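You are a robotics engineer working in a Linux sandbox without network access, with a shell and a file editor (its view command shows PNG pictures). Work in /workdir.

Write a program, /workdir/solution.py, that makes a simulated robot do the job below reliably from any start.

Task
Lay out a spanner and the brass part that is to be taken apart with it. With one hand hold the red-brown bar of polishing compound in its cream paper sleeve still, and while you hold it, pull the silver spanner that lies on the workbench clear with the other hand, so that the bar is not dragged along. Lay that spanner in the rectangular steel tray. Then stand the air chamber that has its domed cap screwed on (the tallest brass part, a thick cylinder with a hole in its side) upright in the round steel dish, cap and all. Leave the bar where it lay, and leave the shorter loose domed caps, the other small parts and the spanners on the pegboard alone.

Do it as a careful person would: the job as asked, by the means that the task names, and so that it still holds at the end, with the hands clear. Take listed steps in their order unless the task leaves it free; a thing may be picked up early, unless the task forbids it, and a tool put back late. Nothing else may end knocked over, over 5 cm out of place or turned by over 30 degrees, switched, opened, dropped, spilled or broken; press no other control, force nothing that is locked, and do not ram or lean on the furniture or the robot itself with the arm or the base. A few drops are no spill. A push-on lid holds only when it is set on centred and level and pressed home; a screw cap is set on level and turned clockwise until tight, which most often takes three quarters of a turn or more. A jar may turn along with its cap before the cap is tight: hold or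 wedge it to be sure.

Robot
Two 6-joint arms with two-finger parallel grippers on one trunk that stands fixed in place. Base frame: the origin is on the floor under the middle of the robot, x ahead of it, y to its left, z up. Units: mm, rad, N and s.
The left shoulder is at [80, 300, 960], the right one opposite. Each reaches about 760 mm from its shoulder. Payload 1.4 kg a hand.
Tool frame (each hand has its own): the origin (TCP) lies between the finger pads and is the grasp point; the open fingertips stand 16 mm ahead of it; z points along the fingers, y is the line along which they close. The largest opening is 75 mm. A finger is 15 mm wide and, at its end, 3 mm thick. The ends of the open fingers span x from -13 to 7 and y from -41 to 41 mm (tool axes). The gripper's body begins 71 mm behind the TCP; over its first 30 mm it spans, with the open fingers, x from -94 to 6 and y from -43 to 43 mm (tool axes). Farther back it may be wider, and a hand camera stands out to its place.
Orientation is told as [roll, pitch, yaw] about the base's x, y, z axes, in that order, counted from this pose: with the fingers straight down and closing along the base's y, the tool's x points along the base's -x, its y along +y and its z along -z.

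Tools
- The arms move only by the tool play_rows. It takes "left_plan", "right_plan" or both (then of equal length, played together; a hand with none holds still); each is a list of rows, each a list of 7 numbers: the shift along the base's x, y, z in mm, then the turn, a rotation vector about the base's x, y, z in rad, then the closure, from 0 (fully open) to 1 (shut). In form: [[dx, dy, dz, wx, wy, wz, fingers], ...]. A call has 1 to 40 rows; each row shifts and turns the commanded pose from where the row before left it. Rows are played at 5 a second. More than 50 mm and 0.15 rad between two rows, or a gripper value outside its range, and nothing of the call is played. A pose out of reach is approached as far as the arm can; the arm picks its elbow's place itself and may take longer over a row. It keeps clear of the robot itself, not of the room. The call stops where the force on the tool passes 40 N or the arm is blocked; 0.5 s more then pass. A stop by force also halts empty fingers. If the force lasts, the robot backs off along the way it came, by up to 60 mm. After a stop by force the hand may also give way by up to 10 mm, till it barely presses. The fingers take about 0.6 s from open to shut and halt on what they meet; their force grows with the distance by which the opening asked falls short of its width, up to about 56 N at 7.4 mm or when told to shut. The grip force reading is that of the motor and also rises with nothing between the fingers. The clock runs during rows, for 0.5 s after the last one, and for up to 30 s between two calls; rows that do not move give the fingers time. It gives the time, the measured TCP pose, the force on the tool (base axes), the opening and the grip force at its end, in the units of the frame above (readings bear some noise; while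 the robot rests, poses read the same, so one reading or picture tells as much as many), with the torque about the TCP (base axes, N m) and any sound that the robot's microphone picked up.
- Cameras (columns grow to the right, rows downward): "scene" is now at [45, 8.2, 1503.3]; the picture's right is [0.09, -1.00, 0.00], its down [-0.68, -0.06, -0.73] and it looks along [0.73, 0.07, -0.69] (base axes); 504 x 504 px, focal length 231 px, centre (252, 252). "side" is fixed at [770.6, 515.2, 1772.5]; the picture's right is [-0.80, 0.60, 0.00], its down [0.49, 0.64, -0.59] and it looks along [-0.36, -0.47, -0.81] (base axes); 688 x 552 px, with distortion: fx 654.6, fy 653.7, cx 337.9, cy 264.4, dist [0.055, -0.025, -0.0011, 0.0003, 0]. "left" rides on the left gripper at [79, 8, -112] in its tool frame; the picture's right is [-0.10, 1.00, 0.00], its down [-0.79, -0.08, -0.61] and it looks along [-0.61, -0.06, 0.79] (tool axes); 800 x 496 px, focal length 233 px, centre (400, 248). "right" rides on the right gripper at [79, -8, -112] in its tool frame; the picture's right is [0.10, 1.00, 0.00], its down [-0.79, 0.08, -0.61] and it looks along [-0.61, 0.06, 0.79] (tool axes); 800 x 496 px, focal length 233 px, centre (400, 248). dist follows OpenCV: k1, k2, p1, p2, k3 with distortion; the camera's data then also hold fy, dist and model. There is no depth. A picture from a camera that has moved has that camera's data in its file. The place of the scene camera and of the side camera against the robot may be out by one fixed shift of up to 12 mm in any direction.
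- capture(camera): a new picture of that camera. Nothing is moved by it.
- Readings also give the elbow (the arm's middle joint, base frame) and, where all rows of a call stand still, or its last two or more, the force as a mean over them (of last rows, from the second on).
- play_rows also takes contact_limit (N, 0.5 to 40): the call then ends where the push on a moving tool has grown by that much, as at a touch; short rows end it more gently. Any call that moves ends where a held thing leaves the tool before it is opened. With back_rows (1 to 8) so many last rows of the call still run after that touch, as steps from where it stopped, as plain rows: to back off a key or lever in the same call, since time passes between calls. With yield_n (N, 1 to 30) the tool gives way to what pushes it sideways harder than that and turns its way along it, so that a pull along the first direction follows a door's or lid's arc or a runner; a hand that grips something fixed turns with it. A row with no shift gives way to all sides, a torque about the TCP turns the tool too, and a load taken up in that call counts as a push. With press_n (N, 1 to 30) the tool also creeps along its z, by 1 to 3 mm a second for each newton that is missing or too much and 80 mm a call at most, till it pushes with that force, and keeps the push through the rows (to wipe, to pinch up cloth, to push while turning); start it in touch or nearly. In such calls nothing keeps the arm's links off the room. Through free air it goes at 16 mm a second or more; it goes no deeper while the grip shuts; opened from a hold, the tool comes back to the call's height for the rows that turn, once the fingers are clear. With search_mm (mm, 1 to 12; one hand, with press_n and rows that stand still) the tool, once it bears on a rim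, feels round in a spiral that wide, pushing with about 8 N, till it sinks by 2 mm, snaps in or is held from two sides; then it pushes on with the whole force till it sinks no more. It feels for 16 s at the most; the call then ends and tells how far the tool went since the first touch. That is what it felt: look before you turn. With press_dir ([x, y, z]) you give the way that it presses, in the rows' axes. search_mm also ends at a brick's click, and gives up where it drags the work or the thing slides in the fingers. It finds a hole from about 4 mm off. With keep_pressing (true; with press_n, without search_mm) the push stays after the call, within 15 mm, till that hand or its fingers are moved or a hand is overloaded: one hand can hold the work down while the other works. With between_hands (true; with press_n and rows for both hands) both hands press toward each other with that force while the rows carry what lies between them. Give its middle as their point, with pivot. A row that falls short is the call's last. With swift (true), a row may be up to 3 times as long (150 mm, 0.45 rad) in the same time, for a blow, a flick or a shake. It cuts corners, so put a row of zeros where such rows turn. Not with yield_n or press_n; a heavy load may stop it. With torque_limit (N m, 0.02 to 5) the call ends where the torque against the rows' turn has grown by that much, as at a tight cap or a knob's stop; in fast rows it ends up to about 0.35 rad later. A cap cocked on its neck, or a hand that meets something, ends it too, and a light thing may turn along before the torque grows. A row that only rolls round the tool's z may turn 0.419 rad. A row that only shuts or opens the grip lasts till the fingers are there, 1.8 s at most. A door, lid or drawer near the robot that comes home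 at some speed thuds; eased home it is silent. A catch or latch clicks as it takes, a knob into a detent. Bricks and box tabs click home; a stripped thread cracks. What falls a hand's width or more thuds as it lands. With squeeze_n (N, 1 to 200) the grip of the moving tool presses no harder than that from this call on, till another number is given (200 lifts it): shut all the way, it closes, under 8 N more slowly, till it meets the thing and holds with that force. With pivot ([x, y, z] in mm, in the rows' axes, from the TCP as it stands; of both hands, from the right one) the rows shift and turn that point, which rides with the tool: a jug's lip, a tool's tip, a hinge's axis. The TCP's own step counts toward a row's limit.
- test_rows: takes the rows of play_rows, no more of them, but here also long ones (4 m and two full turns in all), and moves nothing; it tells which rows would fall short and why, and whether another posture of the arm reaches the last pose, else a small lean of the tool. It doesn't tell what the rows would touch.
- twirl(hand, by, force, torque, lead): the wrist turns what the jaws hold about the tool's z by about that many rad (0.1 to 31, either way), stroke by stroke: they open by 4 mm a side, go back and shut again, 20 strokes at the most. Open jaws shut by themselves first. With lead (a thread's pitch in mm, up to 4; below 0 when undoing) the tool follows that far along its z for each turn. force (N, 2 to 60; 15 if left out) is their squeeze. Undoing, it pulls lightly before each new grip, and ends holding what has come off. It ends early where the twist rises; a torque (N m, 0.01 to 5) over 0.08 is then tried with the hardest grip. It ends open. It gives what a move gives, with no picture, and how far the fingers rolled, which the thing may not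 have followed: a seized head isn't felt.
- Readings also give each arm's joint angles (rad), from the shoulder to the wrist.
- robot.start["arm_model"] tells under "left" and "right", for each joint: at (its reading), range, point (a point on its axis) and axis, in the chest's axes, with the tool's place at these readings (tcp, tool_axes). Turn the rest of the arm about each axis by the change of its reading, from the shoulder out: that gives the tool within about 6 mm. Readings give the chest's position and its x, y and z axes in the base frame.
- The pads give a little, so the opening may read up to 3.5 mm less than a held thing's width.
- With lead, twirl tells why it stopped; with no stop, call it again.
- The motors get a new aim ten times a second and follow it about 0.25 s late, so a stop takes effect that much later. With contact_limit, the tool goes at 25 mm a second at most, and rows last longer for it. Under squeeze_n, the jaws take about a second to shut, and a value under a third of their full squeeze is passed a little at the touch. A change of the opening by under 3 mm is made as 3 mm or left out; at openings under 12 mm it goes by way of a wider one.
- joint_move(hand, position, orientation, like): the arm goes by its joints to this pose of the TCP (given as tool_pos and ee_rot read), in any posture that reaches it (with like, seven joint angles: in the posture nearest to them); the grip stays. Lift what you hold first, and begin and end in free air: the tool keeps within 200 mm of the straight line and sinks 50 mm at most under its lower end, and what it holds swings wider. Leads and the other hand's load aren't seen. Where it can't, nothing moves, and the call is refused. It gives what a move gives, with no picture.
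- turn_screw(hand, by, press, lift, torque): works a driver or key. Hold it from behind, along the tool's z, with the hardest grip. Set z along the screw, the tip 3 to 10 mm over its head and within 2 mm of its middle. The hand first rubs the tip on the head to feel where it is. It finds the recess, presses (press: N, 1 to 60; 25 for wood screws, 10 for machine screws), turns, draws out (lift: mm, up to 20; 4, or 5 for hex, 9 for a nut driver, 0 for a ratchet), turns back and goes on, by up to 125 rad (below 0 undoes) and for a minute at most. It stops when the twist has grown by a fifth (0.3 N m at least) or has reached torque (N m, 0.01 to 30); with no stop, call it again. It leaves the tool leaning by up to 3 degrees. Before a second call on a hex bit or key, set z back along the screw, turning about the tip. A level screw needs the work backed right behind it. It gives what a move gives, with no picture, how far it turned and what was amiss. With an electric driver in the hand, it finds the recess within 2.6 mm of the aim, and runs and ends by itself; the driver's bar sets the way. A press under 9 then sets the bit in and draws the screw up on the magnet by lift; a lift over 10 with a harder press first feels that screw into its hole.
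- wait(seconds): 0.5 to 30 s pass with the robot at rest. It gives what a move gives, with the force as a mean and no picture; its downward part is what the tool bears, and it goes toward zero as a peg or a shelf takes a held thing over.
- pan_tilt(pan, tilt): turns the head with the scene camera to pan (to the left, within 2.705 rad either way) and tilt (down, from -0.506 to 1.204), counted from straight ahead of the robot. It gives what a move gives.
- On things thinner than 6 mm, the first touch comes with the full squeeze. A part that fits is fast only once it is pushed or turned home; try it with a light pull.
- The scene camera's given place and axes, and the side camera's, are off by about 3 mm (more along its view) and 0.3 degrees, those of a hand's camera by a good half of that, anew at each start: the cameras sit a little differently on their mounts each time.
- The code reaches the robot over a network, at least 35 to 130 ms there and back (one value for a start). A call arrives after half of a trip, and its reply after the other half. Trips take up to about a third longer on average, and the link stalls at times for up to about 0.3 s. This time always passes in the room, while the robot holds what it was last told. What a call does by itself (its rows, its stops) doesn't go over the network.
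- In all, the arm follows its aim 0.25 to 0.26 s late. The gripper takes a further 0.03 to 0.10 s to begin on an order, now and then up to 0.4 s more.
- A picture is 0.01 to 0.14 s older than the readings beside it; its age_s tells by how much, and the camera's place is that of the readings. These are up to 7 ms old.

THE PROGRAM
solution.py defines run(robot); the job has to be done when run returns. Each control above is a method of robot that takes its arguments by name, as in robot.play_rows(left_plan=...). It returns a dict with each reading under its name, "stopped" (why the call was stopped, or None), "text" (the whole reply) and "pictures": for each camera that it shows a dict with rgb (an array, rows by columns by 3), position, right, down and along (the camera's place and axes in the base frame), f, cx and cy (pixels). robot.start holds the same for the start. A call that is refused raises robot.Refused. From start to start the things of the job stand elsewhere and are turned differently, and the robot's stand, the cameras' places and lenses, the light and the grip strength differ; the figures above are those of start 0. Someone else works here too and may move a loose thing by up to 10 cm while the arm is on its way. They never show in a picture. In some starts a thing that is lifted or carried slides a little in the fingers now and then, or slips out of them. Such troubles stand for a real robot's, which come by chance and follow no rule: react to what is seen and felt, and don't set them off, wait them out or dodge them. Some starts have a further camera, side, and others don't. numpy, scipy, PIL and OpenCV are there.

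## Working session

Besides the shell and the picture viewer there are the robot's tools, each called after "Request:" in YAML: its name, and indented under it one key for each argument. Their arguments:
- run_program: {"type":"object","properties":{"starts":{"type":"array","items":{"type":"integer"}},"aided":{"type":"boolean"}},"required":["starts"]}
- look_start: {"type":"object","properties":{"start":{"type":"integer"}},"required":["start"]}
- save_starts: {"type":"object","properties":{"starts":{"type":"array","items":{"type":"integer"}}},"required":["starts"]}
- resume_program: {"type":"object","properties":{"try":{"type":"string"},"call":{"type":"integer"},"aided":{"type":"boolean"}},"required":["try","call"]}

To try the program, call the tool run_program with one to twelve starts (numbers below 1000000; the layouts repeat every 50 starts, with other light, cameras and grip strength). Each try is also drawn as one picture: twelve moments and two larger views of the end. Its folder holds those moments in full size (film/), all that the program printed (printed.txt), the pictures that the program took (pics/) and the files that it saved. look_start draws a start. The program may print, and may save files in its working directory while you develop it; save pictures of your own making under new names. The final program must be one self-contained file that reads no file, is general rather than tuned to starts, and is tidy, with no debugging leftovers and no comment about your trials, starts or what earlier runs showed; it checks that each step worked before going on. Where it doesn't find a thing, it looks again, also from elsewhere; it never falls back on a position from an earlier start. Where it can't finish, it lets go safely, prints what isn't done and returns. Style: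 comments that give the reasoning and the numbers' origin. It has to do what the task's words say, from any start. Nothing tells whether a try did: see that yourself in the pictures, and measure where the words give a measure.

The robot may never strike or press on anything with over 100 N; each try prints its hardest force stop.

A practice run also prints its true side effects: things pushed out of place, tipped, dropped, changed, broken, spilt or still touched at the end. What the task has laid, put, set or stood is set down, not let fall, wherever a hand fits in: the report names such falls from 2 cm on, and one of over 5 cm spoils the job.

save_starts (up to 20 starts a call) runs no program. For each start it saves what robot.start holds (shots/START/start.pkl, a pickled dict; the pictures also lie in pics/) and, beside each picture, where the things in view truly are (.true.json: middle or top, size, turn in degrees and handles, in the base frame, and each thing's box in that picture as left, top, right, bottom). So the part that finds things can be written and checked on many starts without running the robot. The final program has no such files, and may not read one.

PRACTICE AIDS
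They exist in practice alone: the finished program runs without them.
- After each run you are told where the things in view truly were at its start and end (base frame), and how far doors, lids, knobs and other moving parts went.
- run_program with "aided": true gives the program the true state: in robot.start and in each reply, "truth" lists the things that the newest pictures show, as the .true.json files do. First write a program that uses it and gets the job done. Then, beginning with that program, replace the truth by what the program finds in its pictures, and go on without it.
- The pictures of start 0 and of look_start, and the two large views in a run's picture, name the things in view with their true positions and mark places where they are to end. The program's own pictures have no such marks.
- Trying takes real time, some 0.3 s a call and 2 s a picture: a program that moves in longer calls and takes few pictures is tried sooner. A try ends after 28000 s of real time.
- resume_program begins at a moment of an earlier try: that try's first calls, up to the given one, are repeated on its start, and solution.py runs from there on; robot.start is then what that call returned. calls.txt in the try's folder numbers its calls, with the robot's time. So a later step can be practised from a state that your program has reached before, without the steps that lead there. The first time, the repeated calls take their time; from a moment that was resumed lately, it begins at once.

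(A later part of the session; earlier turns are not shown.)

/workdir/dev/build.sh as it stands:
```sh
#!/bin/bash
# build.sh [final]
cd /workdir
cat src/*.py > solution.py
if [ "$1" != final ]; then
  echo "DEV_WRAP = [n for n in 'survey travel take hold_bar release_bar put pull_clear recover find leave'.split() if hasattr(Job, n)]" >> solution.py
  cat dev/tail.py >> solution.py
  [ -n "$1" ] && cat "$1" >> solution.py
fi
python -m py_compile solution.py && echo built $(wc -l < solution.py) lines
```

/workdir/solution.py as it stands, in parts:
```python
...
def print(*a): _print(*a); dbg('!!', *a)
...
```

```bash
cd /workdir; cat src/e_plan.py
```

```text
# ---------------------------------------------------------------- choosing grips and paths

# poses    tool poses in the thing's frame        held     the same once the fingers have shut
# costs    how awkward each of them is            pinch    where the pads bear, in the tool frame
# widths   that the opening may read on it        opening  of the fingers on their way in
# squeeze  in N                                   stand_off, lift   the free way before and after
Grips = namedtuple("Grips", "poses held costs pinch widths opening squeeze stand_off lift")
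TIPS, PADS = np.array([-3, 0, 12.0]), np.array([-4, 0, 0.0])


def across(offset, yaw, pitch, tilt, middle, opening):
    """Grips on a long thing whose middle is at that height, at offsets along it."""
    tool = leaning(yaw, pitch, tilt)
    poses = pose(np.outer(offset, EX) + middle * UP - tool @ TIPS, tool)
    # Each is slid in the fingers' plane until the lowest corner of a fingertip is on the bench.
    lowest = apply(poses, lattice((-13, 7), (-opening / 2, opening / 2), [16]))[..., 2].min(1)
    rise = UP - tool[:, 2:, 1] * tool[:, :, 1]
    return moved(poses, -rise * (lowest / rise[:, 2])[:, None])


def bar_grips():
    # At a tilt of 24 degrees the upper fingertip still reaches 8 mm down the bar's side, and the
    # opening spans 43 instead of 36.
    offset, yaw, pitch, tilt = combinations(np.linspace(-48, 48, 5), (0, 180),
                                            np.arange(-30, 51, 10), np.linspace(-24, 24, 9))
    poses = across(offset, yaw, pitch, tilt, 13, 62)
    costs = (offset / 70) ** 2 + (tilt / 12) ** 2 + ((pitch - 15) / 50) ** 2
    return Grips(poses, poses, costs, TIPS, (31, 47), 62, 14, 65, 0)


def spanner_grips():
    # The fingertips go down to the bench, as the shaft is only 5 thick. Where the wrist can't
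    # stand quite square to the spanner, the shutting fingers swivel it into line. They ride up on
    # it ever more easily as that angle grows, hence its steep cost. Beyond a pitch of 40 degrees
    # the camera looks too flatly along the spanner to tell well how it sits.
    offset, yaw, pitch, tilt, swivel = combinations(
        np.linspace(-56, 49, 8), (0, 180), np.arange(-24, 49, 8), (-6, 0, 6), np.arange(-32, 33, 8))
    costs = ((offset / 30) ** 2 + (tilt / 4) ** 2 + (swivel / 8) ** 2
             + ((pitch - 10) / 40) ** 2 + 2 * (pitch > 40))
    return Grips(across(offset, yaw + swivel, pitch, tilt, 4, 20),
                 across(offset, yaw, pitch, tilt, 4, 20), costs, TIPS, (8, 18), 48, 40, 55, 45)


def chamber_grips():
    # The body is taken rather than the cap, and deep rather than with the fingertips; shallow
    # grips and steep pitches are there for a chamber that has fallen over.
    height, depth, yaw, pitch = combinations((30, 62), (0, 6, 12), np.arange(0, 360, 15),
                                             np.arange(-140, 141, 10))
    tool = leaning(yaw, pitch)
    poses = pose(np.outer(height, UP) - tool @ PADS - tool[:, :, 2] * depth[:, None], tool)
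    costs = 2 * (height > 42) + (depth / 7) ** 2 + np.minimum(((pitch - 35) / 30) ** 2, 3)
    return Grips(poses, poses, costs, PADS, (22, 34), 60, 25, 90, 55)


def rake_strokes():
    """Far out, no wrist stands square to a spanner that lies crosswise, and close along a wall no
    finger fits in. The shut fingers then go down beside one end, and rake that end round.

    Returns their poses as grips, each one's stroke, and where that leaves the spanner.
    """
    offset, side, yaw, pitch, tilt = combinations((40, -40, 75, -75), (1, -1), range(0, 360, 15),
                                                  range(0, 49, 12), range(-30, 31, 10))
    tool = pose(axes=leaning(yaw, pitch, tilt))
    corners = apply(tool, lattice((-13, 7), (-3, 3), [16]))
    lowest = corners[np.arange(len(tool)), corners[..., 2].argmin(1)]
    poses = moved(tool, np.outer(offset, EX) + np.outer((17 + abs(offset) / 6) * side, EY) - lowest)
    # Fingers that point the way of the stroke dig into the bench and jam.
    ahead = np.maximum(-side * tool[:, 1, 2], 0)
    costs = 3 + (tilt / 40) ** 2 + ((pitch - 25) / 40) ** 2 + (ahead / 0.15) ** 2
    # The spanner bears on its two ends and so turns on the other one. The stroke of 70 mm spends
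    # 13 on coming up to it.
    pivots = np.outer(-75 * np.sign(offset), EX)
    angles = -side * np.arctan(57 / (offset - pivots[:, 0]))
    outcomes = pose(pivots, about(UP, angles)) @ pose(-pivots)
    return Grips(poses, poses, costs, TIPS, (0, 0), 0, 0, 55, 0), np.outer(-70 * side, EY), outcomes


GRIPS = {"bar": bar_grips(), "spanner": spanner_grips(), "chamber": chamber_grips()}
GRIPS["rake"], STROKES, RAKED = rake_strokes()
KINDS = {"spanner": ("spanner", "rake"), "chamber": ("chamber",)}     # of grips on each thing
HOMES = {"spanner": "tray", "chamber": "dish"}
FLOORS = {"tray": 4.0, "dish": 14.0}    # above the bench
# Where they come to rest, in the frame of their home. The spanner is longer than the tray and
# fits only along a diagonal, 2 mm off centre to leave its head as much room as its ring.
RESTS = {"spanner": (pose(FLOORS["tray"] * UP, about(UP, np.radians([30, -30, 150, -150])))
                     @ pose(-2 * EX)),
         "chamber": pose(FLOORS["dish"] * UP, about(UP, np.radians(np.arange(0, 360, 15))))}
# How they may rest on the bench: the chamber also on its side, once it has fallen over.
WAYS_UP = {"chamber": [pose(), pose((-43, 0, 14.5), about(EY, np.pi / 2))]}
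RELAY = 6.0     # the cost of setting a thing down on the way to take it anew
NOTHING = np.zeros((0, 3))


def way_out(tcp):
    """The direction in the fingers' plane that is midway between upward and back along them."""
    y, z = tcp[..., :3, 1], tcp[..., :3, 2]
    return unit(UP - y[..., 2:] * y - z)


def backed_off(tcp, distance):
    return moved(tcp, distance * way_out(tcp))


def specks(name, poses):
    """The named thing at these poses, as spheres of no size."""
    return carried(poses, swollen(SHAPES[name].solid[::4], 0))


def gap_to_points(spheres, tree, horizon=90):
    return (tree.query(spheres[..., :3], distance_upper_bound=horizon)[0] - spheres[..., 3]).min(-1)


def gap_to_spheres(spheres, others):
    flat = spheres.reshape(-1, 4)
    gaps = [(cdist(part[:, :3], others[:, :3]) - others[:, 3]).min(1) - part[:, 3]
            for part in in_parts(flat, 10000)]
    return np.concatenate(gaps).reshape(spheres.shape[:-1]).min(-1)


def gap_to_floor(spheres, floor):
    """The fingertips, which are the smallest spheres, may touch it; the rest must keep off."""
    height = spheres[..., 2] - spheres[..., 3] - floor
    return np.where((spheres[..., 3] < 5) & (height > -4), np.inf, height).min(-1)


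def tightness(gap):
    """The cost of passing something by that many mm."""
    return np.where(gap > 2, 4 * np.maximum(1 - gap / 20, 0) ** 2, np.inf)


class Room:
    """Where everything is, and what the arms can do there."""

    def __init__(self, arms):
        self.arms = arms
        self.things = {}
        self.clutter = cKDTree(NOTHING)
        self.front_edge = None  # the x at which the bench begins
        self.berth = 25         # the robot stops its arms when they are up to this far apart
        self.narrowing = 0      # taken off the fingers' openings where there is no room for them
        self.tried = []         # tool poses that have been gone for; a second try takes another

    def other(self, arm):
        return next(a for a in self.arms if a is not arm)

    def opening(self, name):
        """A fallen chamber, unlike a standing one, may be brushed, and has the floor close by."""
        fallen = name in self.things and shape_at(name, self.things[name]) is FALLEN
        return max(GRIPS[name].opening - self.narrowing - 12 * fallen, GRIPS[name].widths[1] + 4)

    def solid(self, name):
        in_hand = [arm.tcp @ arm.seat for arm in self.arms if arm.load == name]
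        return apply(in_hand[0] if in_hand else self.things[name], SHAPES[name].solid)

    def relief(self, without):
        """A bench map of the heights on which a thing could lie."""
        heights = np.zeros((BenchMap.ROWS, BenchMap.COLUMNS), np.float32)
        for name in set(self.things) - {without}:
            top = self.solid(name)[:, 2].max() - BENCH
            BenchMap.paint(heights, self.solid(name), FLOORS.get(name, top), 2, border=top)
        return heights

    def gaps(self, spheres, without=None):
        """How far sets of spheres stay from the known things and from the clutter, whose
        outline is drawn some 8 mm too wide."""
        points = [self.solid(name) for name in self.things if name != without]
        return (gap_to_points(spheres, cKDTree(np.concatenate(points + [NOTHING]))),
                gap_to_points(spheres, self.clutter) + 8)

    def gap_to_arm(self, spheres, arm):
        return gap_to_spheres(spheres, arm.spheres(arm.joints(arm.tcp), arm.opening)) - self.berth

    def strain(self, arm, name, tcps, alone=False, roughly=False):
        """The cost of having the open hand at each pose round the named thing, of coming there
        and of lifting from there; infinite where that can't be done.

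        Alone, the other arm is left out; roughly, it only matters that the joints reach the pose
        and that the fingers point below the level.
        """
        grips = GRIPS[name]
        joints = arm.joints(np.stack([tcps, backed_off(tcps, grips.stand_off),
                                      moved(tcps, grips.lift * UP)]))
        leeway = arm.leeway(joints).min(0)
        able = (leeway > 0.02) & (tcps[..., 2, 2] < -0.25)
        costs = np.where(able, 3 * np.maximum(1 - leeway / 0.3, 0) ** 2, np.inf)
        if roughly or not able.any():
            return costs
        for tried in self.tried:
            # 40 mm or 0.3 rad away, most of this cost is gone.
            costs += 1.5 * np.exp(-(((tcps - tried) / (0.4, 0.4, 0.4, 40)) ** 2).sum((-1, -2)))
        opening = self.opening(name)
        spheres = arm.spheres(joints[:, able], opening)
        gap, to_clutter = self.gaps(spheres, name)
        # Nothing else, such as a rim, may come between the fingertips.
        between_tips = beads(TIPS - opening / 2 * EY, TIPS + opening / 2 * EY, 9, 4)
        gap = np.minimum(gap, self.gaps(carried(tcps[able], between_tips), name)[0])
        if not alone:
            gap = np.minimum(gap, self.gap_to_arm(spheres, self.other(arm)))
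        floor = BENCH + sample(self.relief(name), BenchMap.cell_of(spheres))
        gap = np.minimum(gap, gap_to_floor(spheres, floor))
        # Clutter may be lower than it seems, so it makes a pose dear but doesn't rule it out.
        costs[able] += tightness(gap.min(0)) + 2 * np.maximum(1 - to_clutter.min(0) / 15, 0) ** 2
        return costs

    def least_strain(self, arm, name, tcps, extra):
        """The least sum of strain and extra cost in each row of poses, for the arm alone. To save
        time, only the six that seem best at a glance are looked into."""
        extra = np.broadcast_to(extra, tcps.shape[:2])
        glance = self.strain(arm, name, tcps, roughly=True) + extra
        best = np.arange(len(tcps))[:, None], np.argsort(glance, 1)[:, :6]
        return (self.strain(arm, name, tcps[best], alone=True) + extra[best]).min(1, initial=np.inf)

    def taking(self, arm, name, alone=False):
        """The cost of each grip on the thing as it lies now."""
        grips = GRIPS[name]
        tcps = self.things[name] @ grips.poses
        costs = grips.costs + self.strain(arm, name, tcps, alone)
        swivelled = np.isfinite(costs) & (grips.poses != grips.held).any((1, 2))
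        if swivelled.any():
            after = tcps[swivelled] @ np.linalg.inv(grips.held[swivelled])
            costs[swivelled] += tightness(np.minimum(*self.gaps(specks(name, after), name)) - 5)
        return costs

    def rests(self, name):
        return self.things[HOMES[name]] @ RESTS[name]

    def homing(self, arm, name, held):
        """The cost of putting the thing home with each of these grips."""
        kinds, kind = np.unique(held, axis=0, return_inverse=True)
        return self.strain(arm, name, self.rests(name)[:, None] @ kinds, alone=True).min(0)[kind]

    def waysides(self, name):
        """Free spots on the bench where the thing may be set down to be taken anew, and the cost
        of bringing it home from each."""
        grips = GRIPS[name]
        x, y, yaw = combinations(self.front_edge + np.arange(50, 251, 40), np.arange(-360, 361, 45),
                                 np.arange(12))
        grid = pose(np.column_stack([x, y, 0 * x + BENCH]), about(UP, yaw * np.pi / 6))
        homings = {arm: grips.costs + self.homing(arm, name, grips.held) for arm in self.arms}
        found = []
        for way_up in WAYS_UP.get(name, [pose()]):
            points = specks(name, grid @ way_up)
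            spots = grid[(np.minimum(*self.gaps(points, name)) > 25)
                         & (np.percentile(points[..., 0], 15, axis=1) > self.front_edge)] @ way_up
            hand = carried(way_up @ grips.poses, np.concatenate(hand_parts(self.opening(name))))
            # If nothing else helps, the thing is brought nearer, where more grips are within reach.
            onward = 5 * RELAY + (place(spots)[:, 0] - self.front_edge) / 20
            for arm, homing in homings.items():
                best = np.argsort(homing + tightness(gap_to_floor(hand, 0)))[:100]
                tcps = spots[:, None] @ grips.poses[best]
                again = self.least_strain(arm, name, tcps, homing[best])
                onward = np.minimum(onward, RELAY + again)
            found.append((spots, onward))
        return [np.concatenate(part) for part in zip(*found)]

    def sweep(self, kind):
        """The tool's poses on the spanner for each grip of that kind; a stroke has two ends."""
        shifts = (0, STROKES) if kind == "rake" else (0,)
        return self.things["spanner"] @ [moved(GRIPS[kind].poses, shift) for shift in shifts]

    def raking(self, arm, alone):
        """The cost of each stroke, and of bringing the spanner home from where that leaves it."""
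        ends = self.sweep("rake")
        costs = GRIPS["rake"].costs + self.strain(arm, "rake", ends, alone).sum(0)
        able = np.isfinite(costs)
        if SHAPES["spanner"].underside(self.things["spanner"]) > 2 or not able.any():
            return costs + np.inf
        # On their way the fingers must meet nothing but the spanner.
        fingers = carried(np.linspace(*ends[:, able], 9), np.concatenate(hand_parts(0)[:2]))
        costs[able] += tightness(self.gaps(fingers, "spanner")[0].min(0))
        before = specks("spanner", self.things["spanner"])
        for outcome in np.unique(RAKED[np.isfinite(costs)], axis=0):
            later = copy(self)
            later.things = {**self.things, "spanner": self.things["spanner"] @ outcome}
            points = specks("spanner", later.things["spanner"])
            # The end that it turns on may stay as close to something as it is.
            points = points[np.linalg.norm(points - before, axis=1) > 15]
            gap = min(*self.gaps(points, "spanner"), points[:, 0].min() - self.front_edge)
            onward = tightness(gap - 10) + later.bringing(arm, "spanner", alone).min()
            costs[(RAKED == outcome).all((1, 2))] += onward
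        return costs

    def bringing(self, arm, name, alone=False):
        """The cost of each grip for taking the thing home, if need be by way of a wayside."""
        if name == "rake":
            return self.raking(arm, alone)
        held = GRIPS[name].held
        taking = self.taking(arm, name, alone)
        able = np.flatnonzero(np.isfinite(taking))
        costs = np.full(len(held), np.inf)
        if len(able):
            costs[able] = taking[able] + self.homing(arm, name, held[able])
        if costs.min() > taking.min() + RELAY:
            spots, onward = self.waysides(name)
            for best in in_parts(able[np.argsort(taking[able])[:200]], 40):
                aside = self.least_strain(arm, name, spots @ held[best, None], onward)
                costs[best] = np.minimum(costs[best], taking[best] + aside)
        return costs

    def choose(self, name, arms, holder):
        """The arm, the kind of grip and the grip that suit the thing best. An arm that is holding
        the bar gives that up only if it does far better."""
        least, best = np.inf, None
        for kind, arm in product(KINDS[name], arms):
            if GRIPS[kind].costs.min() < least:
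                costs = self.bringing(arm, kind, arm is holder) + 3 * (arm is holder)
                if costs.min() < least:
                    least, best = costs.min(), (arm, kind, costs.argmin())
        if best is None:
            raise NoRoom(f"there is no grip that would bring the {name} to the {HOMES[name]}")
        return best

    def share_out(self):
        """Which arm is to hold the bar, and how, so that the other can get at the spanner."""
        def room_taken(arm, kind, tcps):
            return arm.spheres(arm.joints(tcps), self.opening(kind))

        least, best = np.inf, None
        for kind, holder in product(KINDS["spanner"], self.arms):
            if GRIPS[kind].costs.min() > least:
                break
            puller = self.other(holder)
            holds = self.taking(holder, "bar", alone=True)
            pulls = self.bringing(puller, kind, alone=True)
            able = np.flatnonzero(np.isfinite(pulls))
            tcps = self.sweep(kind)[:, able]
            pulling = room_taken(puller, kind, np.r_[tcps, backed_off(tcps, GRIPS[kind].stand_off)])
            for hold in np.argsort(holds):
                hopeful = holds[hold] + pulls[able] < least
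                if not hopeful.any():
                    break
                holding = room_taken(holder, "bar", self.things["bar"] @ GRIPS["bar"].poses[hold])
                gap = gap_to_spheres(pulling[:, hopeful], holding).min(0)
                costs = holds[hold] + pulls[able][hopeful] + tightness(gap - self.berth - 4)
                if costs.min() < least:
                    least, best = costs.min(), (holder, hold)
        if best is None:
            raise NoRoom("the bar and the spanner can't be reached together")
        return best

    def release_pose(self, arm):
        """The tool's pose in the frame of its load's resting place. Fingertips that stand out
        under the load meet the floor first, and it then drops by those few mm."""
        grip = np.linalg.inv(arm.seat)
        half = self.opening(arm.load) / 2 + 3
        lowest = apply(grip, lattice((-13, 7), (-half, half), [16]))[:, 2].min()
        return moved(grip, max(-lowest - 3, 0) * UP)

    def pull_goal(self, arm):
        """Where to draw the held spanner to, level over the bench: away from the bar, rather
        toward the tray, and as far as there is room for, 120 mm at most."""
        heading, length = combinations(np.arange(16) * np.pi / 8, (0, 30, 60, 90, 120))
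        pulls = about(UP, heading)[..., 0] * length[:, None]
        paths = moved(arm.tcp, np.linspace(0, 1, 13)[:, None, None] * pulls)
        joints = arm.joints(np.concatenate([paths, moved(paths[-1:], GRIPS["spanner"].lift * UP)]))
        # At the outset things or a joint's limit may be close; they only must not get closer.
        gaps, leeway = self.clearance(arm, joints), arm.leeway(joints)
        free = ((gaps >= np.minimum(gaps[0] - 1, 20)).all((0, 2))
                & (leeway >= np.minimum(leeway[0], 0.1)).all(0))
        ends = specks("spanner", paths[-1] @ arm.seat)
        from_bar = gap_to_points(ends, cKDTree(self.solid("bar")), np.inf)
        from_tray = np.linalg.norm(place(paths[-1]) - place(self.things["tray"]), axis=1)
        return paths[-1, np.argmax(np.where(free, from_bar + length / 2 - from_tray / 2, -np.inf))]

    def clearance(self, arm, joints):
        """How far the arm and its load stay from each kind of hindrance, along the last axis."""
        spheres, gaps = arm.spheres(joints, arm.opening), []
        if arm.load:
            load = specks(arm.load, arm.posture(joints)[0] @ arm.seat)
            spheres = np.concatenate([spheres, load], -2)
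            # A load that slips out must land on the bench, with 30 mm to bounce in.
            gaps.append(load[..., 0].mean(-1) - self.front_edge - 30)
        gaps += [*self.gaps(spheres, arm.load), self.gap_to_arm(spheres, self.other(arm))]
        return np.stack(gaps + [(spheres[..., 2] - spheres[..., 3]).min(-1) - BENCH], -1)

    @staticmethod
    def detours(arm, ends, spread, random):
        """Pairs of postures to go by, drawn at random, mostly higher and nearer than the ends."""
        swerve = random.normal((0, -1, 0.3, 0.5, 0, 0), 0.7, (60 if spread else 2, 2, 6))
        shares = random.uniform(0 if spread else 0.3, 0.35, swerve.shape[:2] + (1,))
        direct = ends + shares * (ends[::-1] - ends)
        ways = direct + spread * swerve
        if arm.load:
            # Every other pair is brought onto the straight line, and keeps mainly its sidestep.
            tips, tcps = place(arm.posture(ends)[0]), arm.posture(ways)[0]
            sidestep = (place(tcps) - place(arm.posture(direct)[0])) * (1, 1, 0.2)
            level = pose(tips + shares * (tips[::-1] - tips) + sidestep, axes(tcps))
            ways[::2] = arm.joints(level[::2])
        return np.clip(ways, np.minimum(arm.LOWEST + 0.03, ends.min(0)),
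                       np.maximum(arm.HIGHEST - 0.03, ends.max(0)))

    def path(self, arm, goal):
        """True poses from the hand to the goal, in three straight lines in joint space. A load is
        kept low, so that it doesn't fall far if it slips."""
        ends, tips = arm.joints(np.array([arm.tcp, goal])), place(np.array([arm.tcp, goal]))
        # The hand strays from its path by up to 20 mm, or by 12 at the slower pace with a load.
        wanted = 22 if arm.load else 30
        at_ends = np.minimum(self.clearance(arm, ends), wanted) - 2
        random = np.random.default_rng(0)
        best, least = None, np.inf
        for spread in (0, 0.05, 0.1, 0.2, 0.3, 0.45, 0.6):
            for first, second in self.detours(arm, ends, spread, random):
                corners = np.array([ends[0], first, second, ends[1]])
                # 0.03 rad at a joint moves the hand by 20 mm at most.
                progress = np.r_[0, np.cumsum(abs(np.diff(corners, axis=0)).max(1) + 1e-6)]
                if 100 * progress[-1] > least:
                    continue
                along = interp1d(progress, corners, axis=0)
                joints = along(np.linspace(0, progress[-1], int(progress[-1] / 0.03) + 2))
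                track, gaps = place(arm.posture(joints)[0]), self.clearance(arm, joints)
                # What is tight at an end may stay so nearby.
                asked = (at_ends + 0.15 * cdist(track, tips)[..., None]).min(1)
                flaws = 8 * max((np.minimum(asked, wanted) - gaps).max(), 0)
                flaws += 2 * max(track[:, 2].max() - tips[:, 2].max(), 0) * bool(arm.load)
                cost = 100 * progress[-1] + flaws
                if cost < least and (gaps > np.minimum(at_ends.min(0) - 2, 6)).all():
                    best, least = along(np.linspace(0, progress[-1], 600)), cost
                    good_enough = flaws < 16
            if best is not None and good_enough:
                break
        if best is None:
            raise NoRoom(f"no way is free for the {arm.hand} hand")
        return arm.posture(best)[0]
```

```bash
cd /workdir; cat src/f_job.py
```

```text
# ---------------------------------------------------------------- the job

# From the lookouts, each of these scores lies between a thing's own and that of look-alikes.
SURE = {"bar": 0.3, "spanner": 0.27, "tray": 0.3, "dish": 0.2, "chamber": 0.13}
FAINT = 0.22        # close up, a thing's edges fit by 0.35 or more, and those of others by chance
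TRIES = 20
# How far a held thing commonly sits from where it was aimed at: along its length, along the
# closing line, square to both, and askew about that last direction (rad).
SEAT_PLAY = {"spanner": np.array([10, 3, 1.5, 0.05]), "chamber": np.array([10, 2, 7, 0.02])}


def lies_at(name, T, rest):
    """Whether a thing at T is down on what bears it at the pose rest, and stands as it should.
    Heights are known to about 4 mm, while a rim would keep one end up by 18 at least."""
    rise = (apply(T, SHAPES[name].solid) - apply(rest, SHAPES[name].solid))[:, 2]
    return (rise.mean() < 6.5 and rise.max() < 10 and dot(T[2, :3], rest[2, :3]) > np.cos(0.2)
            and np.hypot(*(place(T) - place(rest))[:2]) < 30)


class Job:
    def __init__(self, robot):
        self.robot = robot
        self.arms = [Arm(robot, hand) for hand in HANDS]
        self.room = Room(self.arms)
        self.things = self.room.things
        self.first_view = self.bench = None
        self.holder = None          # the arm that is holding the bar
        self.pulled = False         # whether the spanner has been pulled clear
        self.lost = set(SHAPES)     # what has to be found before the job can go on
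        self.strictness = 1.0       # the share of its usual score that is asked of a lost thing
        self.touched = set()        # what the fingers have been at, and may have upset
        self.placed = set()         # what has been set down in its home, not let fall into it

    # ------------------------------------------------------------ seeing

    def capture(self, camera):
        return View(self.robot.capture(camera=camera)["pictures"][camera])

    def hide_arms(self, view, own=None):
        for arm in self.arms:
            parts = [carried(arm.tcp, part) for part in hand_parts(arm.opening)]
            parts = parts[:3] if arm is own else parts + arm.posture(arm.joints(arm.tcp))[1]
            for spheres in parts:
                view.hide(spheres)

    def hide_nearer(self, view, name):
        """Leave out the parts of other things that may cover the named one, such as a rim."""
        distances = {other: np.linalg.norm(self.room.solid(other) - place(view.camera), axis=1)
                     for other in self.things}
        for other in set(distances) - {name}:
            nearer = distances[other] < np.percentile(distances[name], 10)
            # The points of a wall stand 4 mm apart, in tiers of about 12 mm.
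            for point in self.room.solid(other)[nearer]:
                view.hide(beads(point - UP, point - 12 * UP, 2, 2))

    def head_view(self):
        view = self.capture("scene")
        self.hide_arms(view)
        view.compare_with(self.first_view)
        self.bench.learn_ground(view)
        return view

    def hand_view(self, arm):
        """A picture by the hand's camera, which also shows where the hand and its load are."""
        view = self.capture(arm.hand)
        mount = np.linalg.inv(arm.read) @ view.camera
        view.camera = arm.tcp @ mount
        if arm.load:
            self.measure_seat(arm, view)
            view.hide(swollen(self.room.solid(arm.load), 0))
        self.hide_arms(view, arm)
        # A right match correlates by 0.45 to 0.9. Without one, the last correction stands.
        for guess in (np.zeros(6), None) if arm.spin.any() else (None,):
            fix, match = self.bench.register(view, place(arm.tcp), guess)
            if match > 0.4:
                arm.is_truly_at(moved(arm.tcp, fix[:3], fix[3:]))
            view.camera = arm.tcp @ mount
            if match > 0.4:
                break
        self.bench.learn_ground(view)
        for home in FLOORS:
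            if home not in self.lost and apart(arm.tcp, self.things[home])[0] < 130:
                self.gauge_height(arm, view, home)
        return view

    def gauge_height(self, arm, view, home):
        """Close over the tray or the dish, so little bench shows that the hand's height may come
        out 10 mm wrong. The size at which the rim shows tells it to 3 mm."""
        shape, before = SHAPES[home], self.things[home]
        sight = place(before @ pose(shape.middle)) - place(view.camera)
        tries = [polish(shape, [view], moved(before, sight * rise / sight[2]))
                 for rise in range(-12, 13, 2)]
        best = max(tries, key=lambda s: s.edges - 0.015 * abs(place(s.pose)[2] - BENCH))
        # A rim fits by 0.6 or more. If it doesn't, it is hidden or has been moved.
        if best.edges > 0.5 and apart(before, best.pose)[0] < 20:
            error = (BENCH - place(best.pose)[2]) * UP
            self.things[home], view.camera = moved(best.pose, error), moved(view.camera, error)
            arm.is_truly_at(moved(arm.tcp, error))

    def measure_seat(self, arm, view):
        """Find how the load sits in the fingers, where it may have slid or swung."""
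        # The fingers cover the spanner's far end, but the chamber shows well against them.
        for part in hand_parts(arm.opening)[2 * (arm.load == "chamber"):3]:
            view.hide(carried(arm.tcp, part))
        self.hide_nearer(view, arm.load)
        shape, pinch, play = SHAPES[arm.load], GRIPS[arm.load].pinch, SEAT_PLAY[arm.load]
        if view.share_shown(apply(arm.tcp @ arm.seat, shape.points)) < 0.45:
            return
        along = axes(arm.first_seat) @ shape.lengthwise
        sight = unit(pinch - place(np.linalg.inv(arm.tcp) @ view.camera))
        directions = np.array([along, EY, np.cross(along, EY)])
        last_along = axes(arm.seat) @ shape.lengthwise
        last_swing = np.arctan2(np.cross(along, last_along)[1], dot(along, last_along))

        def seats(rows):
            turned = pose(pinch, about(EY, rows[:, 4]) @ about(directions[2], rows[:, 3]))
            return turned @ pose(rows[:, :3] @ directions - pinch) @ arm.first_seat

        def merit(rows, slack):
            # A swing toward the camera barely shows, so it is believed only on good evidence.
            # Seen end on, a shape would fit any one sharp edge, so that is ruled out.
            tries = seats(rows)
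            end_on = abs(axes(tries) @ shape.lengthwise @ sight) > np.cos(0.13)
            doubt = (0.02 * abs(rows[:, :4] / play).sum(1) + (abs(rows[:, 4]) > 0.55) + end_on
                     + np.minimum(abs(rows[:, 4] - last_swing) / 2, 0.1))
            return likeness(shape, [view], arm.tcp @ tries, slack) - doubt

        # Glints run along both things and make false peaks, so several are climbed.
        slides = np.transpose(combinations(np.arange(-36, 37, 2), [0], [0], [0],
                                           np.linspace(-0.51, 0.51, 35)))
        peaks = []
        for deep, askew in ((0, 0), (1, 0), (-1, 0), (2, 0), (-2, 0), (0, 1.5), (0, -1.5)):
            rows = slides + np.r_[(0, 0, deep, askew) * play, 0]
            peaks.append(climb(merit, rows[merit(rows, 1.5).argmax()],
                               np.diag([1.5, 1, 1.5, 0.025, 0.025]), (1.5, 0.8, 0.3)))
        seat = seats(np.array(peaks))[merit(np.array(peaks), 0.3).argmax()]
        if likeness(shape, [view], (arm.tcp @ seat)[None], 0.3)[0] > FAINT:
            arm.seat = seat

    def may_be_anywhere(self, name):
        """What the fingers have been at may have been dropped or upset."""
        return name in self.touched and name in HOMES

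    def search_for(self, name, views, about_there, reach, off_bench=True):
        shape = shape_at(name, about_there)
        if off_bench and self.may_be_anywhere(name):
            shape = shape.dropped_on(self.room.relief(name))
        return search(shape, views, about_there, reach)

    def look(self, arm, name):
        """Find the named thing anew from close by. It is a setback if it isn't where it was."""
        view, before = self.hand_view(arm), self.things[name]
        shape = shape_at(name, before)
        self.hide_nearer(view, name)
        if view.share_shown(apply(before, shape.points)) < 0.4:
            return

        def credit(sighting):
            # Close up, steel mirrors the dark gripper, so colours count for less than edges.
            return sighting.edges + sighting.score / 2

        # Someone may have moved the thing by 100 mm, though not from the bench onto a rim. Rims
        # look too much like a fallen chamber for that to be sought so far.
        reach = (15, 15) if shape is FALLEN else (100, 100)
        rivals = self.search_for(name, [view], before, reach, shape.underside(before) > 2)
        found, rival = polish(shape, [view], before, doubt=0.005), max(rivals, key=credit)
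        if credit(rival) > 1.2 * credit(found):
            found = rival
        if found.edges < FAINT:
            self.lost.add(name)
            raise Setback(f"the {name} isn't where it was")
        self.things[name] = found.pose
        shift, spin = apart(before, found.pose)
        if shift > 20 or spin > 0.2:
            raise Setback(f"the {name} has moved")

    def spot(self, name, views):
        """Note where the views show the named thing, if they do."""
        def credit(sighting):
            off = {other: apart(T, sighting.pose)[0] for other, T in self.things.items()}
            # The tray could pass for the dish, but their middles can't be closer than 130 mm.
            if name == "dish" and off.get("tray", np.inf) < 100:
                return 0
            # The known place has the benefit of the doubt, and only the fingers send things far.
            shift = off.get(name, 0)
            return sighting.score * (1.15 if shift < 8 and name in off else
                                     1 if shift < 130 or self.may_be_anywhere(name) else 0.6)

        middle, before = pose((530, 0, BENCH)), self.things.get(name)
        ways_up = middle @ WAYS_UP.get(name in self.touched and name, [pose()])
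        found = [] if before is None else [polish(shape_at(name, before), views, before)]
        for first in range(len(views) if name in self.lost else 1):
            for way_up in ways_up:
                found += self.search_for(name, views[first:] + views[:first], way_up, (220, 600))
            # A bare pass is accepted only once every view has had its say.
            best = max(found, key=credit)
            if credit(best) > SURE[name] * (self.strictness if first == len(views) - 1 else 1.5):
                self.things[name] = best.pose
                self.lost.discard(name)
                return

    def find(self, views=()):
        """Find all things anew from the lookouts, and look from further in and further out while
        one is lost. An arm that holds something stays where it is."""
        views = list(views)
        in_hand = {arm.load for arm in self.arms} | {self.holder and "bar"}
        self.lost -= in_hand
        sought = [name for name in SHAPES if name not in in_hand | (self.placed - self.lost)]
        for distance in (300, 140, 480):
            lookers = [arm for arm in self.arms if arm is not self.holder]
            for arm in lookers:
                if not arm.load:
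                    self.travel(arm, self.lookout(arm, distance))
            views = (views or [self.head_view()]) + [self.hand_view(arm) for arm in lookers]
            for name in sought:
                self.spot(name, views)
            sought = [name for name in sought if name in self.lost]
            # A dropped thing may lie where it shows poorly, so each vain look lowers the demands.
            self.strictness = max(self.strictness - 0.06, 0.7) if sought else 1.0
            if not sought:
                return views
        raise NoRoom(f"the {sought[0]} is nowhere to be seen")

    def survey(self):
        """Map the bench with the arms out of the way, and find all that is on it."""
        for arm in self.arms:
            # The hands may start as low as the bench top, just before its edge.
            arm.line_to(moved(arm.tcp, (1015 - place(arm.tcp)[2]) * UP), 40)
            aside = pose((190, 570 * arm.side, 1040), leaning(65 * arm.side, 12))
            ends = arm.joints(np.array([arm.tcp, aside]))
            arm.follow(arm.posture(np.linspace(*ends, 300))[0], 40)
        self.robot.pan_tilt(pan=0, tilt=0.45)
        self.first_view = self.capture("scene")
        self.bench = BenchMap(self.first_view)
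        views = self.find([self.first_view])
        known = [self.room.solid(name) for name in SHAPES]
        self.room.clutter = cKDTree(self.bench.clutter(views, known))
        self.room.front_edge = np.percentile(self.bench.cells[self.bench.bare][:, 0], 0.5)
        for name in HOMES:
            # A thing that falls back onto its own place leaves the picture much as it was.
            self.first_view.hide(swollen(self.room.solid(name), 0))

    def is_home(self, name):
        return name in self.placed and lies_at(name, self.things[name], self.room.rests(name)[0])

    # ------------------------------------------------------------ moving

    @staticmethod
    def lookout(arm, distance=300):
        """High enough to be clear of everything; the camera then sees most of the bench."""
        return pose((430, distance * arm.side, 1100), leaning(0, 28))

    def travel(self, arm, goal):
        shift, spin = apart(arm.tcp, goal)
        if shift > 20 or spin > 0.1:
            arm.follow(self.room.path(arm, goal), 22 if arm.load else 32)

    # ------------------------------------------------------------ handling

    def approach(self, arm, name, kind, grip):
        """Bring the fingers to that grip on the thing, with two looks at it on the way."""
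        def target():
            return self.things[name] @ GRIPS[kind].poses[grip]

        self.room.tried.append(target())
        arm.set_fingers(self.room.opening(kind))
        self.travel(arm, backed_off(target(), GRIPS[kind].stand_off))
        self.look(arm, name)
        way = way_out(target())
        arm.align(target(), way, 6)
        self.touched.add(name)
        if arm.descend(target(), way, 24) > 34:
            raise Setback(f"something is in the way to the {name}")
        self.look(arm, name)
        arm.align(target(), way, 3)
        # The low things need the fingertips right down on what they lie on, which is felt for.
        # Under a spanner that lies on a rim there is nothing to feel; its height is known to 3 mm.
        on_rim = place(self.things[name])[2] > BENCH + 8
        if arm.descend(target(), way, 0 if name == "chamber" else -3 if on_rim else -12) > 8:
            raise Setback(f"the fingers don't get down to the {name}")

    def rake(self, arm, grip):
        self.approach(arm, "spanner", "rake", grip)
        # The stroke leads a little downward, which keeps the fingertips on the bench.
        stroke = axes(self.things["spanner"]) @ STROKES[grip] - 4 * UP
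        arm.withdraw(unit(stroke), np.linalg.norm(stroke))
        self.things["spanner"] = self.things["spanner"] @ RAKED[grip]
        arm.withdraw(UP, 30)

    def take(self, arm, name, grip):
        grips = GRIPS[name]
        self.approach(arm, name, name, grip)
        if (grips.poses[grip] != grips.held[grip]).any():
            # Another 7 N or so keep them there while they swivel it.
            arm.play(np.tile(np.r_[-6 * way_out(arm.tcp), 0, 0, 0], (3, 1)))
        self.placed.discard(name)
        arm.set_fingers(0, grips.squeeze)
        if not grips.widths[0] < arm.opening < grips.widths[1]:
            raise Setback(f"the fingers missed the {name}")
        if name in HOMES:
            # The fingers centre the thing between them, but not in their own plane.
            miss = place(np.linalg.inv(self.things[name] @ grips.poses[grip]) @ arm.tcp) * (1, 0, 1)
            arm.load = name
            arm.seat = arm.first_seat = moved(np.linalg.inv(grips.held[grip]), -miss)

    def let_go(self, arm, name):
        arm.load = None
        arm.set_fingers(max(self.room.opening(name), arm.opening))
        arm.withdraw(way_out(arm.tcp), GRIPS[name].stand_off)

    def get_clear(self, arm, name):
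        """Lower any load until something bears it, and open and raise a hand that is low down."""
        if arm.load:
            arm.descend(moved(arm.tcp, -300 * UP), UP, 0)
        if arm.load or place(arm.tcp)[2] < BENCH + 110:
            self.let_go(arm, arm.load or name)

    def hold_bar(self):
        holder, grip = self.room.share_out()
        self.take(holder, "bar", grip)
        self.holder = holder

    def bar_is_held(self):
        if self.holder:
            self.holder.note(self.robot.wait(seconds=0.5))
        return self.holder and self.holder.opening > GRIPS["bar"].widths[0]

    def release_bar(self):
        if self.holder:
            holder, self.holder = self.holder, None
            self.let_go(holder, "bar")
            self.travel(holder, self.lookout(holder))

    def pull_clear(self, arm):
        """Draw the spanner away from the bar with the fingertips just off the bench."""
        if not self.bar_is_held():
            self.let_go(arm, "spanner")
            raise Setback("the bar is no longer held")
        arm.withdraw(UP, 12)
        arm.line_to(self.room.pull_goal(arm), 12)

    def lift(self, arm):
        """Raise the load to the height at which it is carried, just over the rims."""
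        arm.withdraw(UP, GRIPS[arm.load].lift - SHAPES[arm.load].underside(arm.tcp @ arm.seat))

    def fetch(self, name):
        """Take the thing up with the arm that suits best, which is returned."""
        bar_needed = name == "spanner" and not self.pulled
        if bar_needed and not self.holder:
            self.hold_bar()
        arms = [self.room.other(self.holder)] if bar_needed else self.arms
        arm, kind, grip = self.room.choose(name, arms, self.holder)
        if arm is self.holder:
            self.release_bar()
        if kind == "rake":
            self.rake(arm, grip)
            raise Setback("the spanner first had to be raked within reach")
        self.take(arm, name, grip)
        if bar_needed:
            self.pull_clear(arm)
        self.lift(arm)
        return arm

    def put(self, arm):
        """Set the load down in its home or, if this grip can't, where it can be taken anew."""
        name = arm.load
        grips, home, rests = GRIPS[name], HOMES[name], RESTS[name]
        self.pulled = True
        self.hand_view(arm)
        grip = self.room.release_pose(arm)
        costs = self.room.strain(arm, name, self.things[home] @ rests @ grip)
        if np.isinf(costs.min()):
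            home, (rests, onward) = None, self.room.waysides(name)
            costs = (self.room.strain(arm, name, rests @ grip) + onward
                     + np.linalg.norm(place(rests) - place(arm.tcp), axis=1) / 100)
        if np.isinf(costs.min(initial=np.inf)):
            raise NoRoom(f"there is no room to set the {name} down")

        def rest():
            return self.things.get(home, pose()) @ rests[costs.argmin()]

        def target():
            return rest() @ self.room.release_pose(arm)

        self.room.tried.append(target())
        self.travel(arm, moved(target(), (grips.lift + 5) * UP))
        for tolerance, until in ((4, grips.lift - 15), (1.5, -15)):
            if home:
                self.look(arm, home)
            else:
                self.hand_view(arm)
            arm.align(target(), UP, tolerance)
            left = arm.descend(target(), UP, until)
        self.hand_view(arm)
        if left < until + 2 or not lies_at(name, arm.tcp @ arm.seat, target() @ arm.seat):
            raise Setback(f"the {name} has not come to rest")
        # Taking the push off first keeps the opening fingers from dragging the tray.
        arm.play([np.r_[8 * UP, 0, 0, 0]])
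        self.things[name] = moved(rest(), (place(arm.tcp @ arm.seat) - place(rest())) * (1, 1, 0))
        if home:
            self.placed.add(name)
        self.let_go(arm, name)
        self.look(arm, name)
        self.travel(arm, self.lookout(arm))

    # ------------------------------------------------------------ the course of the job

    def recover(self, name, setback):
        """Get the hands clear of the bench, and take stock anew."""
        no_room, crowded = isinstance(setback, NoRoom), isinstance(setback, Crowded)
        for arm in self.arms:
            # A grip is given up if no room is found even with the fingers at their narrowest.
            if arm.load and not (no_room and self.room.narrowing > 24):
                self.lift(arm)
            elif arm is not self.holder:
                self.get_clear(arm, name)
        self.room.berth = max(self.room.berth + 8 * crowded - 4 * no_room, 15)
        self.room.narrowing += 12 * no_room
        if no_room or (crowded and self.pulled) or not self.bar_is_held():
            self.release_bar()
        self.lost.add(name)
        self.find()

    def bring_home(self, name):
        setback, self.room.narrowing = None, 0
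        for _ in range(TRIES):
            try:
                if setback:
                    self.recover(name, setback)
                    setback = None
                if not self.is_home(name):
                    self.put(next((a for a in self.arms if a.load), None) or self.fetch(name))
                if self.is_home(name):
                    self.release_bar()
                    return
            except Setback as trouble:
                print(f"Trying again: {trouble}.")
                setback = trouble.with_traceback(None)      # the traceback would pin its pictures
        raise GiveUp(setback or f"the {name} doesn't stay as it is put")

    def leave(self):
        """Let go of whatever is still held, once something bears it, and get the hands clear."""
        regardless = suppress(Setback, self.robot.Refused)
        for arm in self.arms:
            with regardless:
                self.get_clear(arm, "bar")
            with regardless:
                # A stop on the way down means that the load is borne, too.
                if arm.load:
                    self.let_go(arm, arm.load)
            with regardless:
                self.travel(arm, self.lookout(arm))


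def run(robot):
    job = Job(robot)
    try:
        job.survey()
        job.bring_home("spanner")
        with suppress(Setback):
            job.find()
        job.bring_home("chamber")
        print("Done: the spanner lies in the tray and the chamber stands in the dish.")
    except (Setback, GiveUp, robot.Refused) as reason:
        job.leave()
        undone = [f"the {name} is not in the {home}"
                  for name, home in HOMES.items() if not job.is_home(name)]
        print(f"Not done, as {reason}: {' and '.join(undone)}.")
```

```bash
cd /workdir; dev/build.sh final; awk 'length>100' solution.py | wc -l; python -m pyflakes solution.py 2>&1 | head; grep -n "open(\|pickle\|truth" solution.py; grep -n -B3 -A3 '^# -----' solution.py | head -90
```

```text
built 1789 lines
0
python3.13: No module named pyflakes
37-    """The job cannot be taken further."""
38-
39-
40:# ---------------------------------------------------------------- poses
41-# A pose is a 4 x 4 matrix. All helpers also take stacks of them.
42-
43-def unit(v):
--
107-    return [v.ravel() for v in np.meshgrid(*values, indexing="ij")]
108-
109-
110:# ---------------------------------------------------------------- pictures
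111-
112-CORNERS = 0.8 * np.column_stack(combinations(*[(-1, 1)] * 3))   # stand in for a unit sphere
113-
--
353-        return fix, match
354-
355-
356:# ---------------------------------------------------------------- the things' shapes
357-# Sizes were measured in close-up pictures. Each thing's frame has its origin under its middle,
358-# on the surface that it rests on, and x along its length.
359-
--
562-    return FALLEN if name == "chamber" and T[2, 2] < 0.9 else SHAPES[name]
563-
564-
565:# ---------------------------------------------------------------- finding things
566-
567-# edges   how well the picture's edges fit the pose       score   the same times the colours' fit
568-Sighting = namedtuple("Sighting", "pose edges score")
--
682-        scores[np.linalg.norm(middles - middles[best], axis=1) < 15] = -1
683-        found += [polish(shape, views, start) for start in shape.varied(poses[best], ends)]
684-    return [s._replace(score=s.score * newness(shape, views, s.pose[None])[0]) for s in found]
685:# ---------------------------------------------------------------- the arms
686-
687-DOWN = np.diag([-1.0, 1.0, -1.0])   # the tool's axes with the fingers straight down
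688-WIDEST = 75.0                       # the fingers' opening
--
894-        closures = np.clip(1 - openings / WIDEST, 0, 1)
895-        self.closure = closures[-1]
896-        self.play(np.zeros((len(closures), 6)), closures, squeeze_n=squeeze)
897:# ---------------------------------------------------------------- choosing grips and paths
898-
899-# poses    tool poses in the thing's frame        held     the same once the fingers have shut
900-# costs    how awkward each of them is            pinch    where the pads bear, in the tool frame
--
1319-        return arm.posture(best)[0]
1320-
1321-
1322:# ---------------------------------------------------------------- the job
1323-
1324-# From the lookouts, each of these scores lies between a thing's own and that of look-alikes.
1325-SURE = {"bar": 0.3, "spanner": 0.27, "tray": 0.3, "dish": 0.2, "chamber": 0.13}
```

```bash
cd /workdir; printf '\n\n' >> src/c_shapes.py; printf '\n\n' >> src/d_arm.py; dev/build.sh final; grep -n -B3 -A1 '^# -----.*\(arms\|grips\)' solution.py
python - <<'E'
import ast,re
src=open('/workdir/solution.py').read(); t=ast.parse(src)
names=set()
for n in ast.walk(t):
    if isinstance(n,(ast.FunctionDef,ast.ClassDef)): names.add(n.name)
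    if isinstance(n,(ast.Import,ast.ImportFrom)):
        for a in n.names: names.add(a.asname or a.name)
    if isinstance(n,ast.Name) and isinstance(n.ctx,ast.Store): names.add(n.id)
    if isinstance(n,ast.Attribute) and isinstance(n.ctx,ast.Store): names.add(n.attr)
print([n for n in names if len(re.findall(r'\b'+n+r'\b',src))<2])
E
cp solution.py /tmp/final_v2.py; md5sum solution.py
```

```text
built 1793 lines
684-    return [s._replace(score=s.score * newness(shape, views, s.pose[None])[0]) for s in found]
685-
686-
687:# ---------------------------------------------------------------- the arms
688-
--
898-        self.play(np.zeros((len(closures), 6)), closures, squeeze_n=squeeze)
899-
900-
901:# ---------------------------------------------------------------- choosing grips and paths
902-
[]
4cffc766d62050e6bf7c7bb72e9a7f2a  solution.py
```

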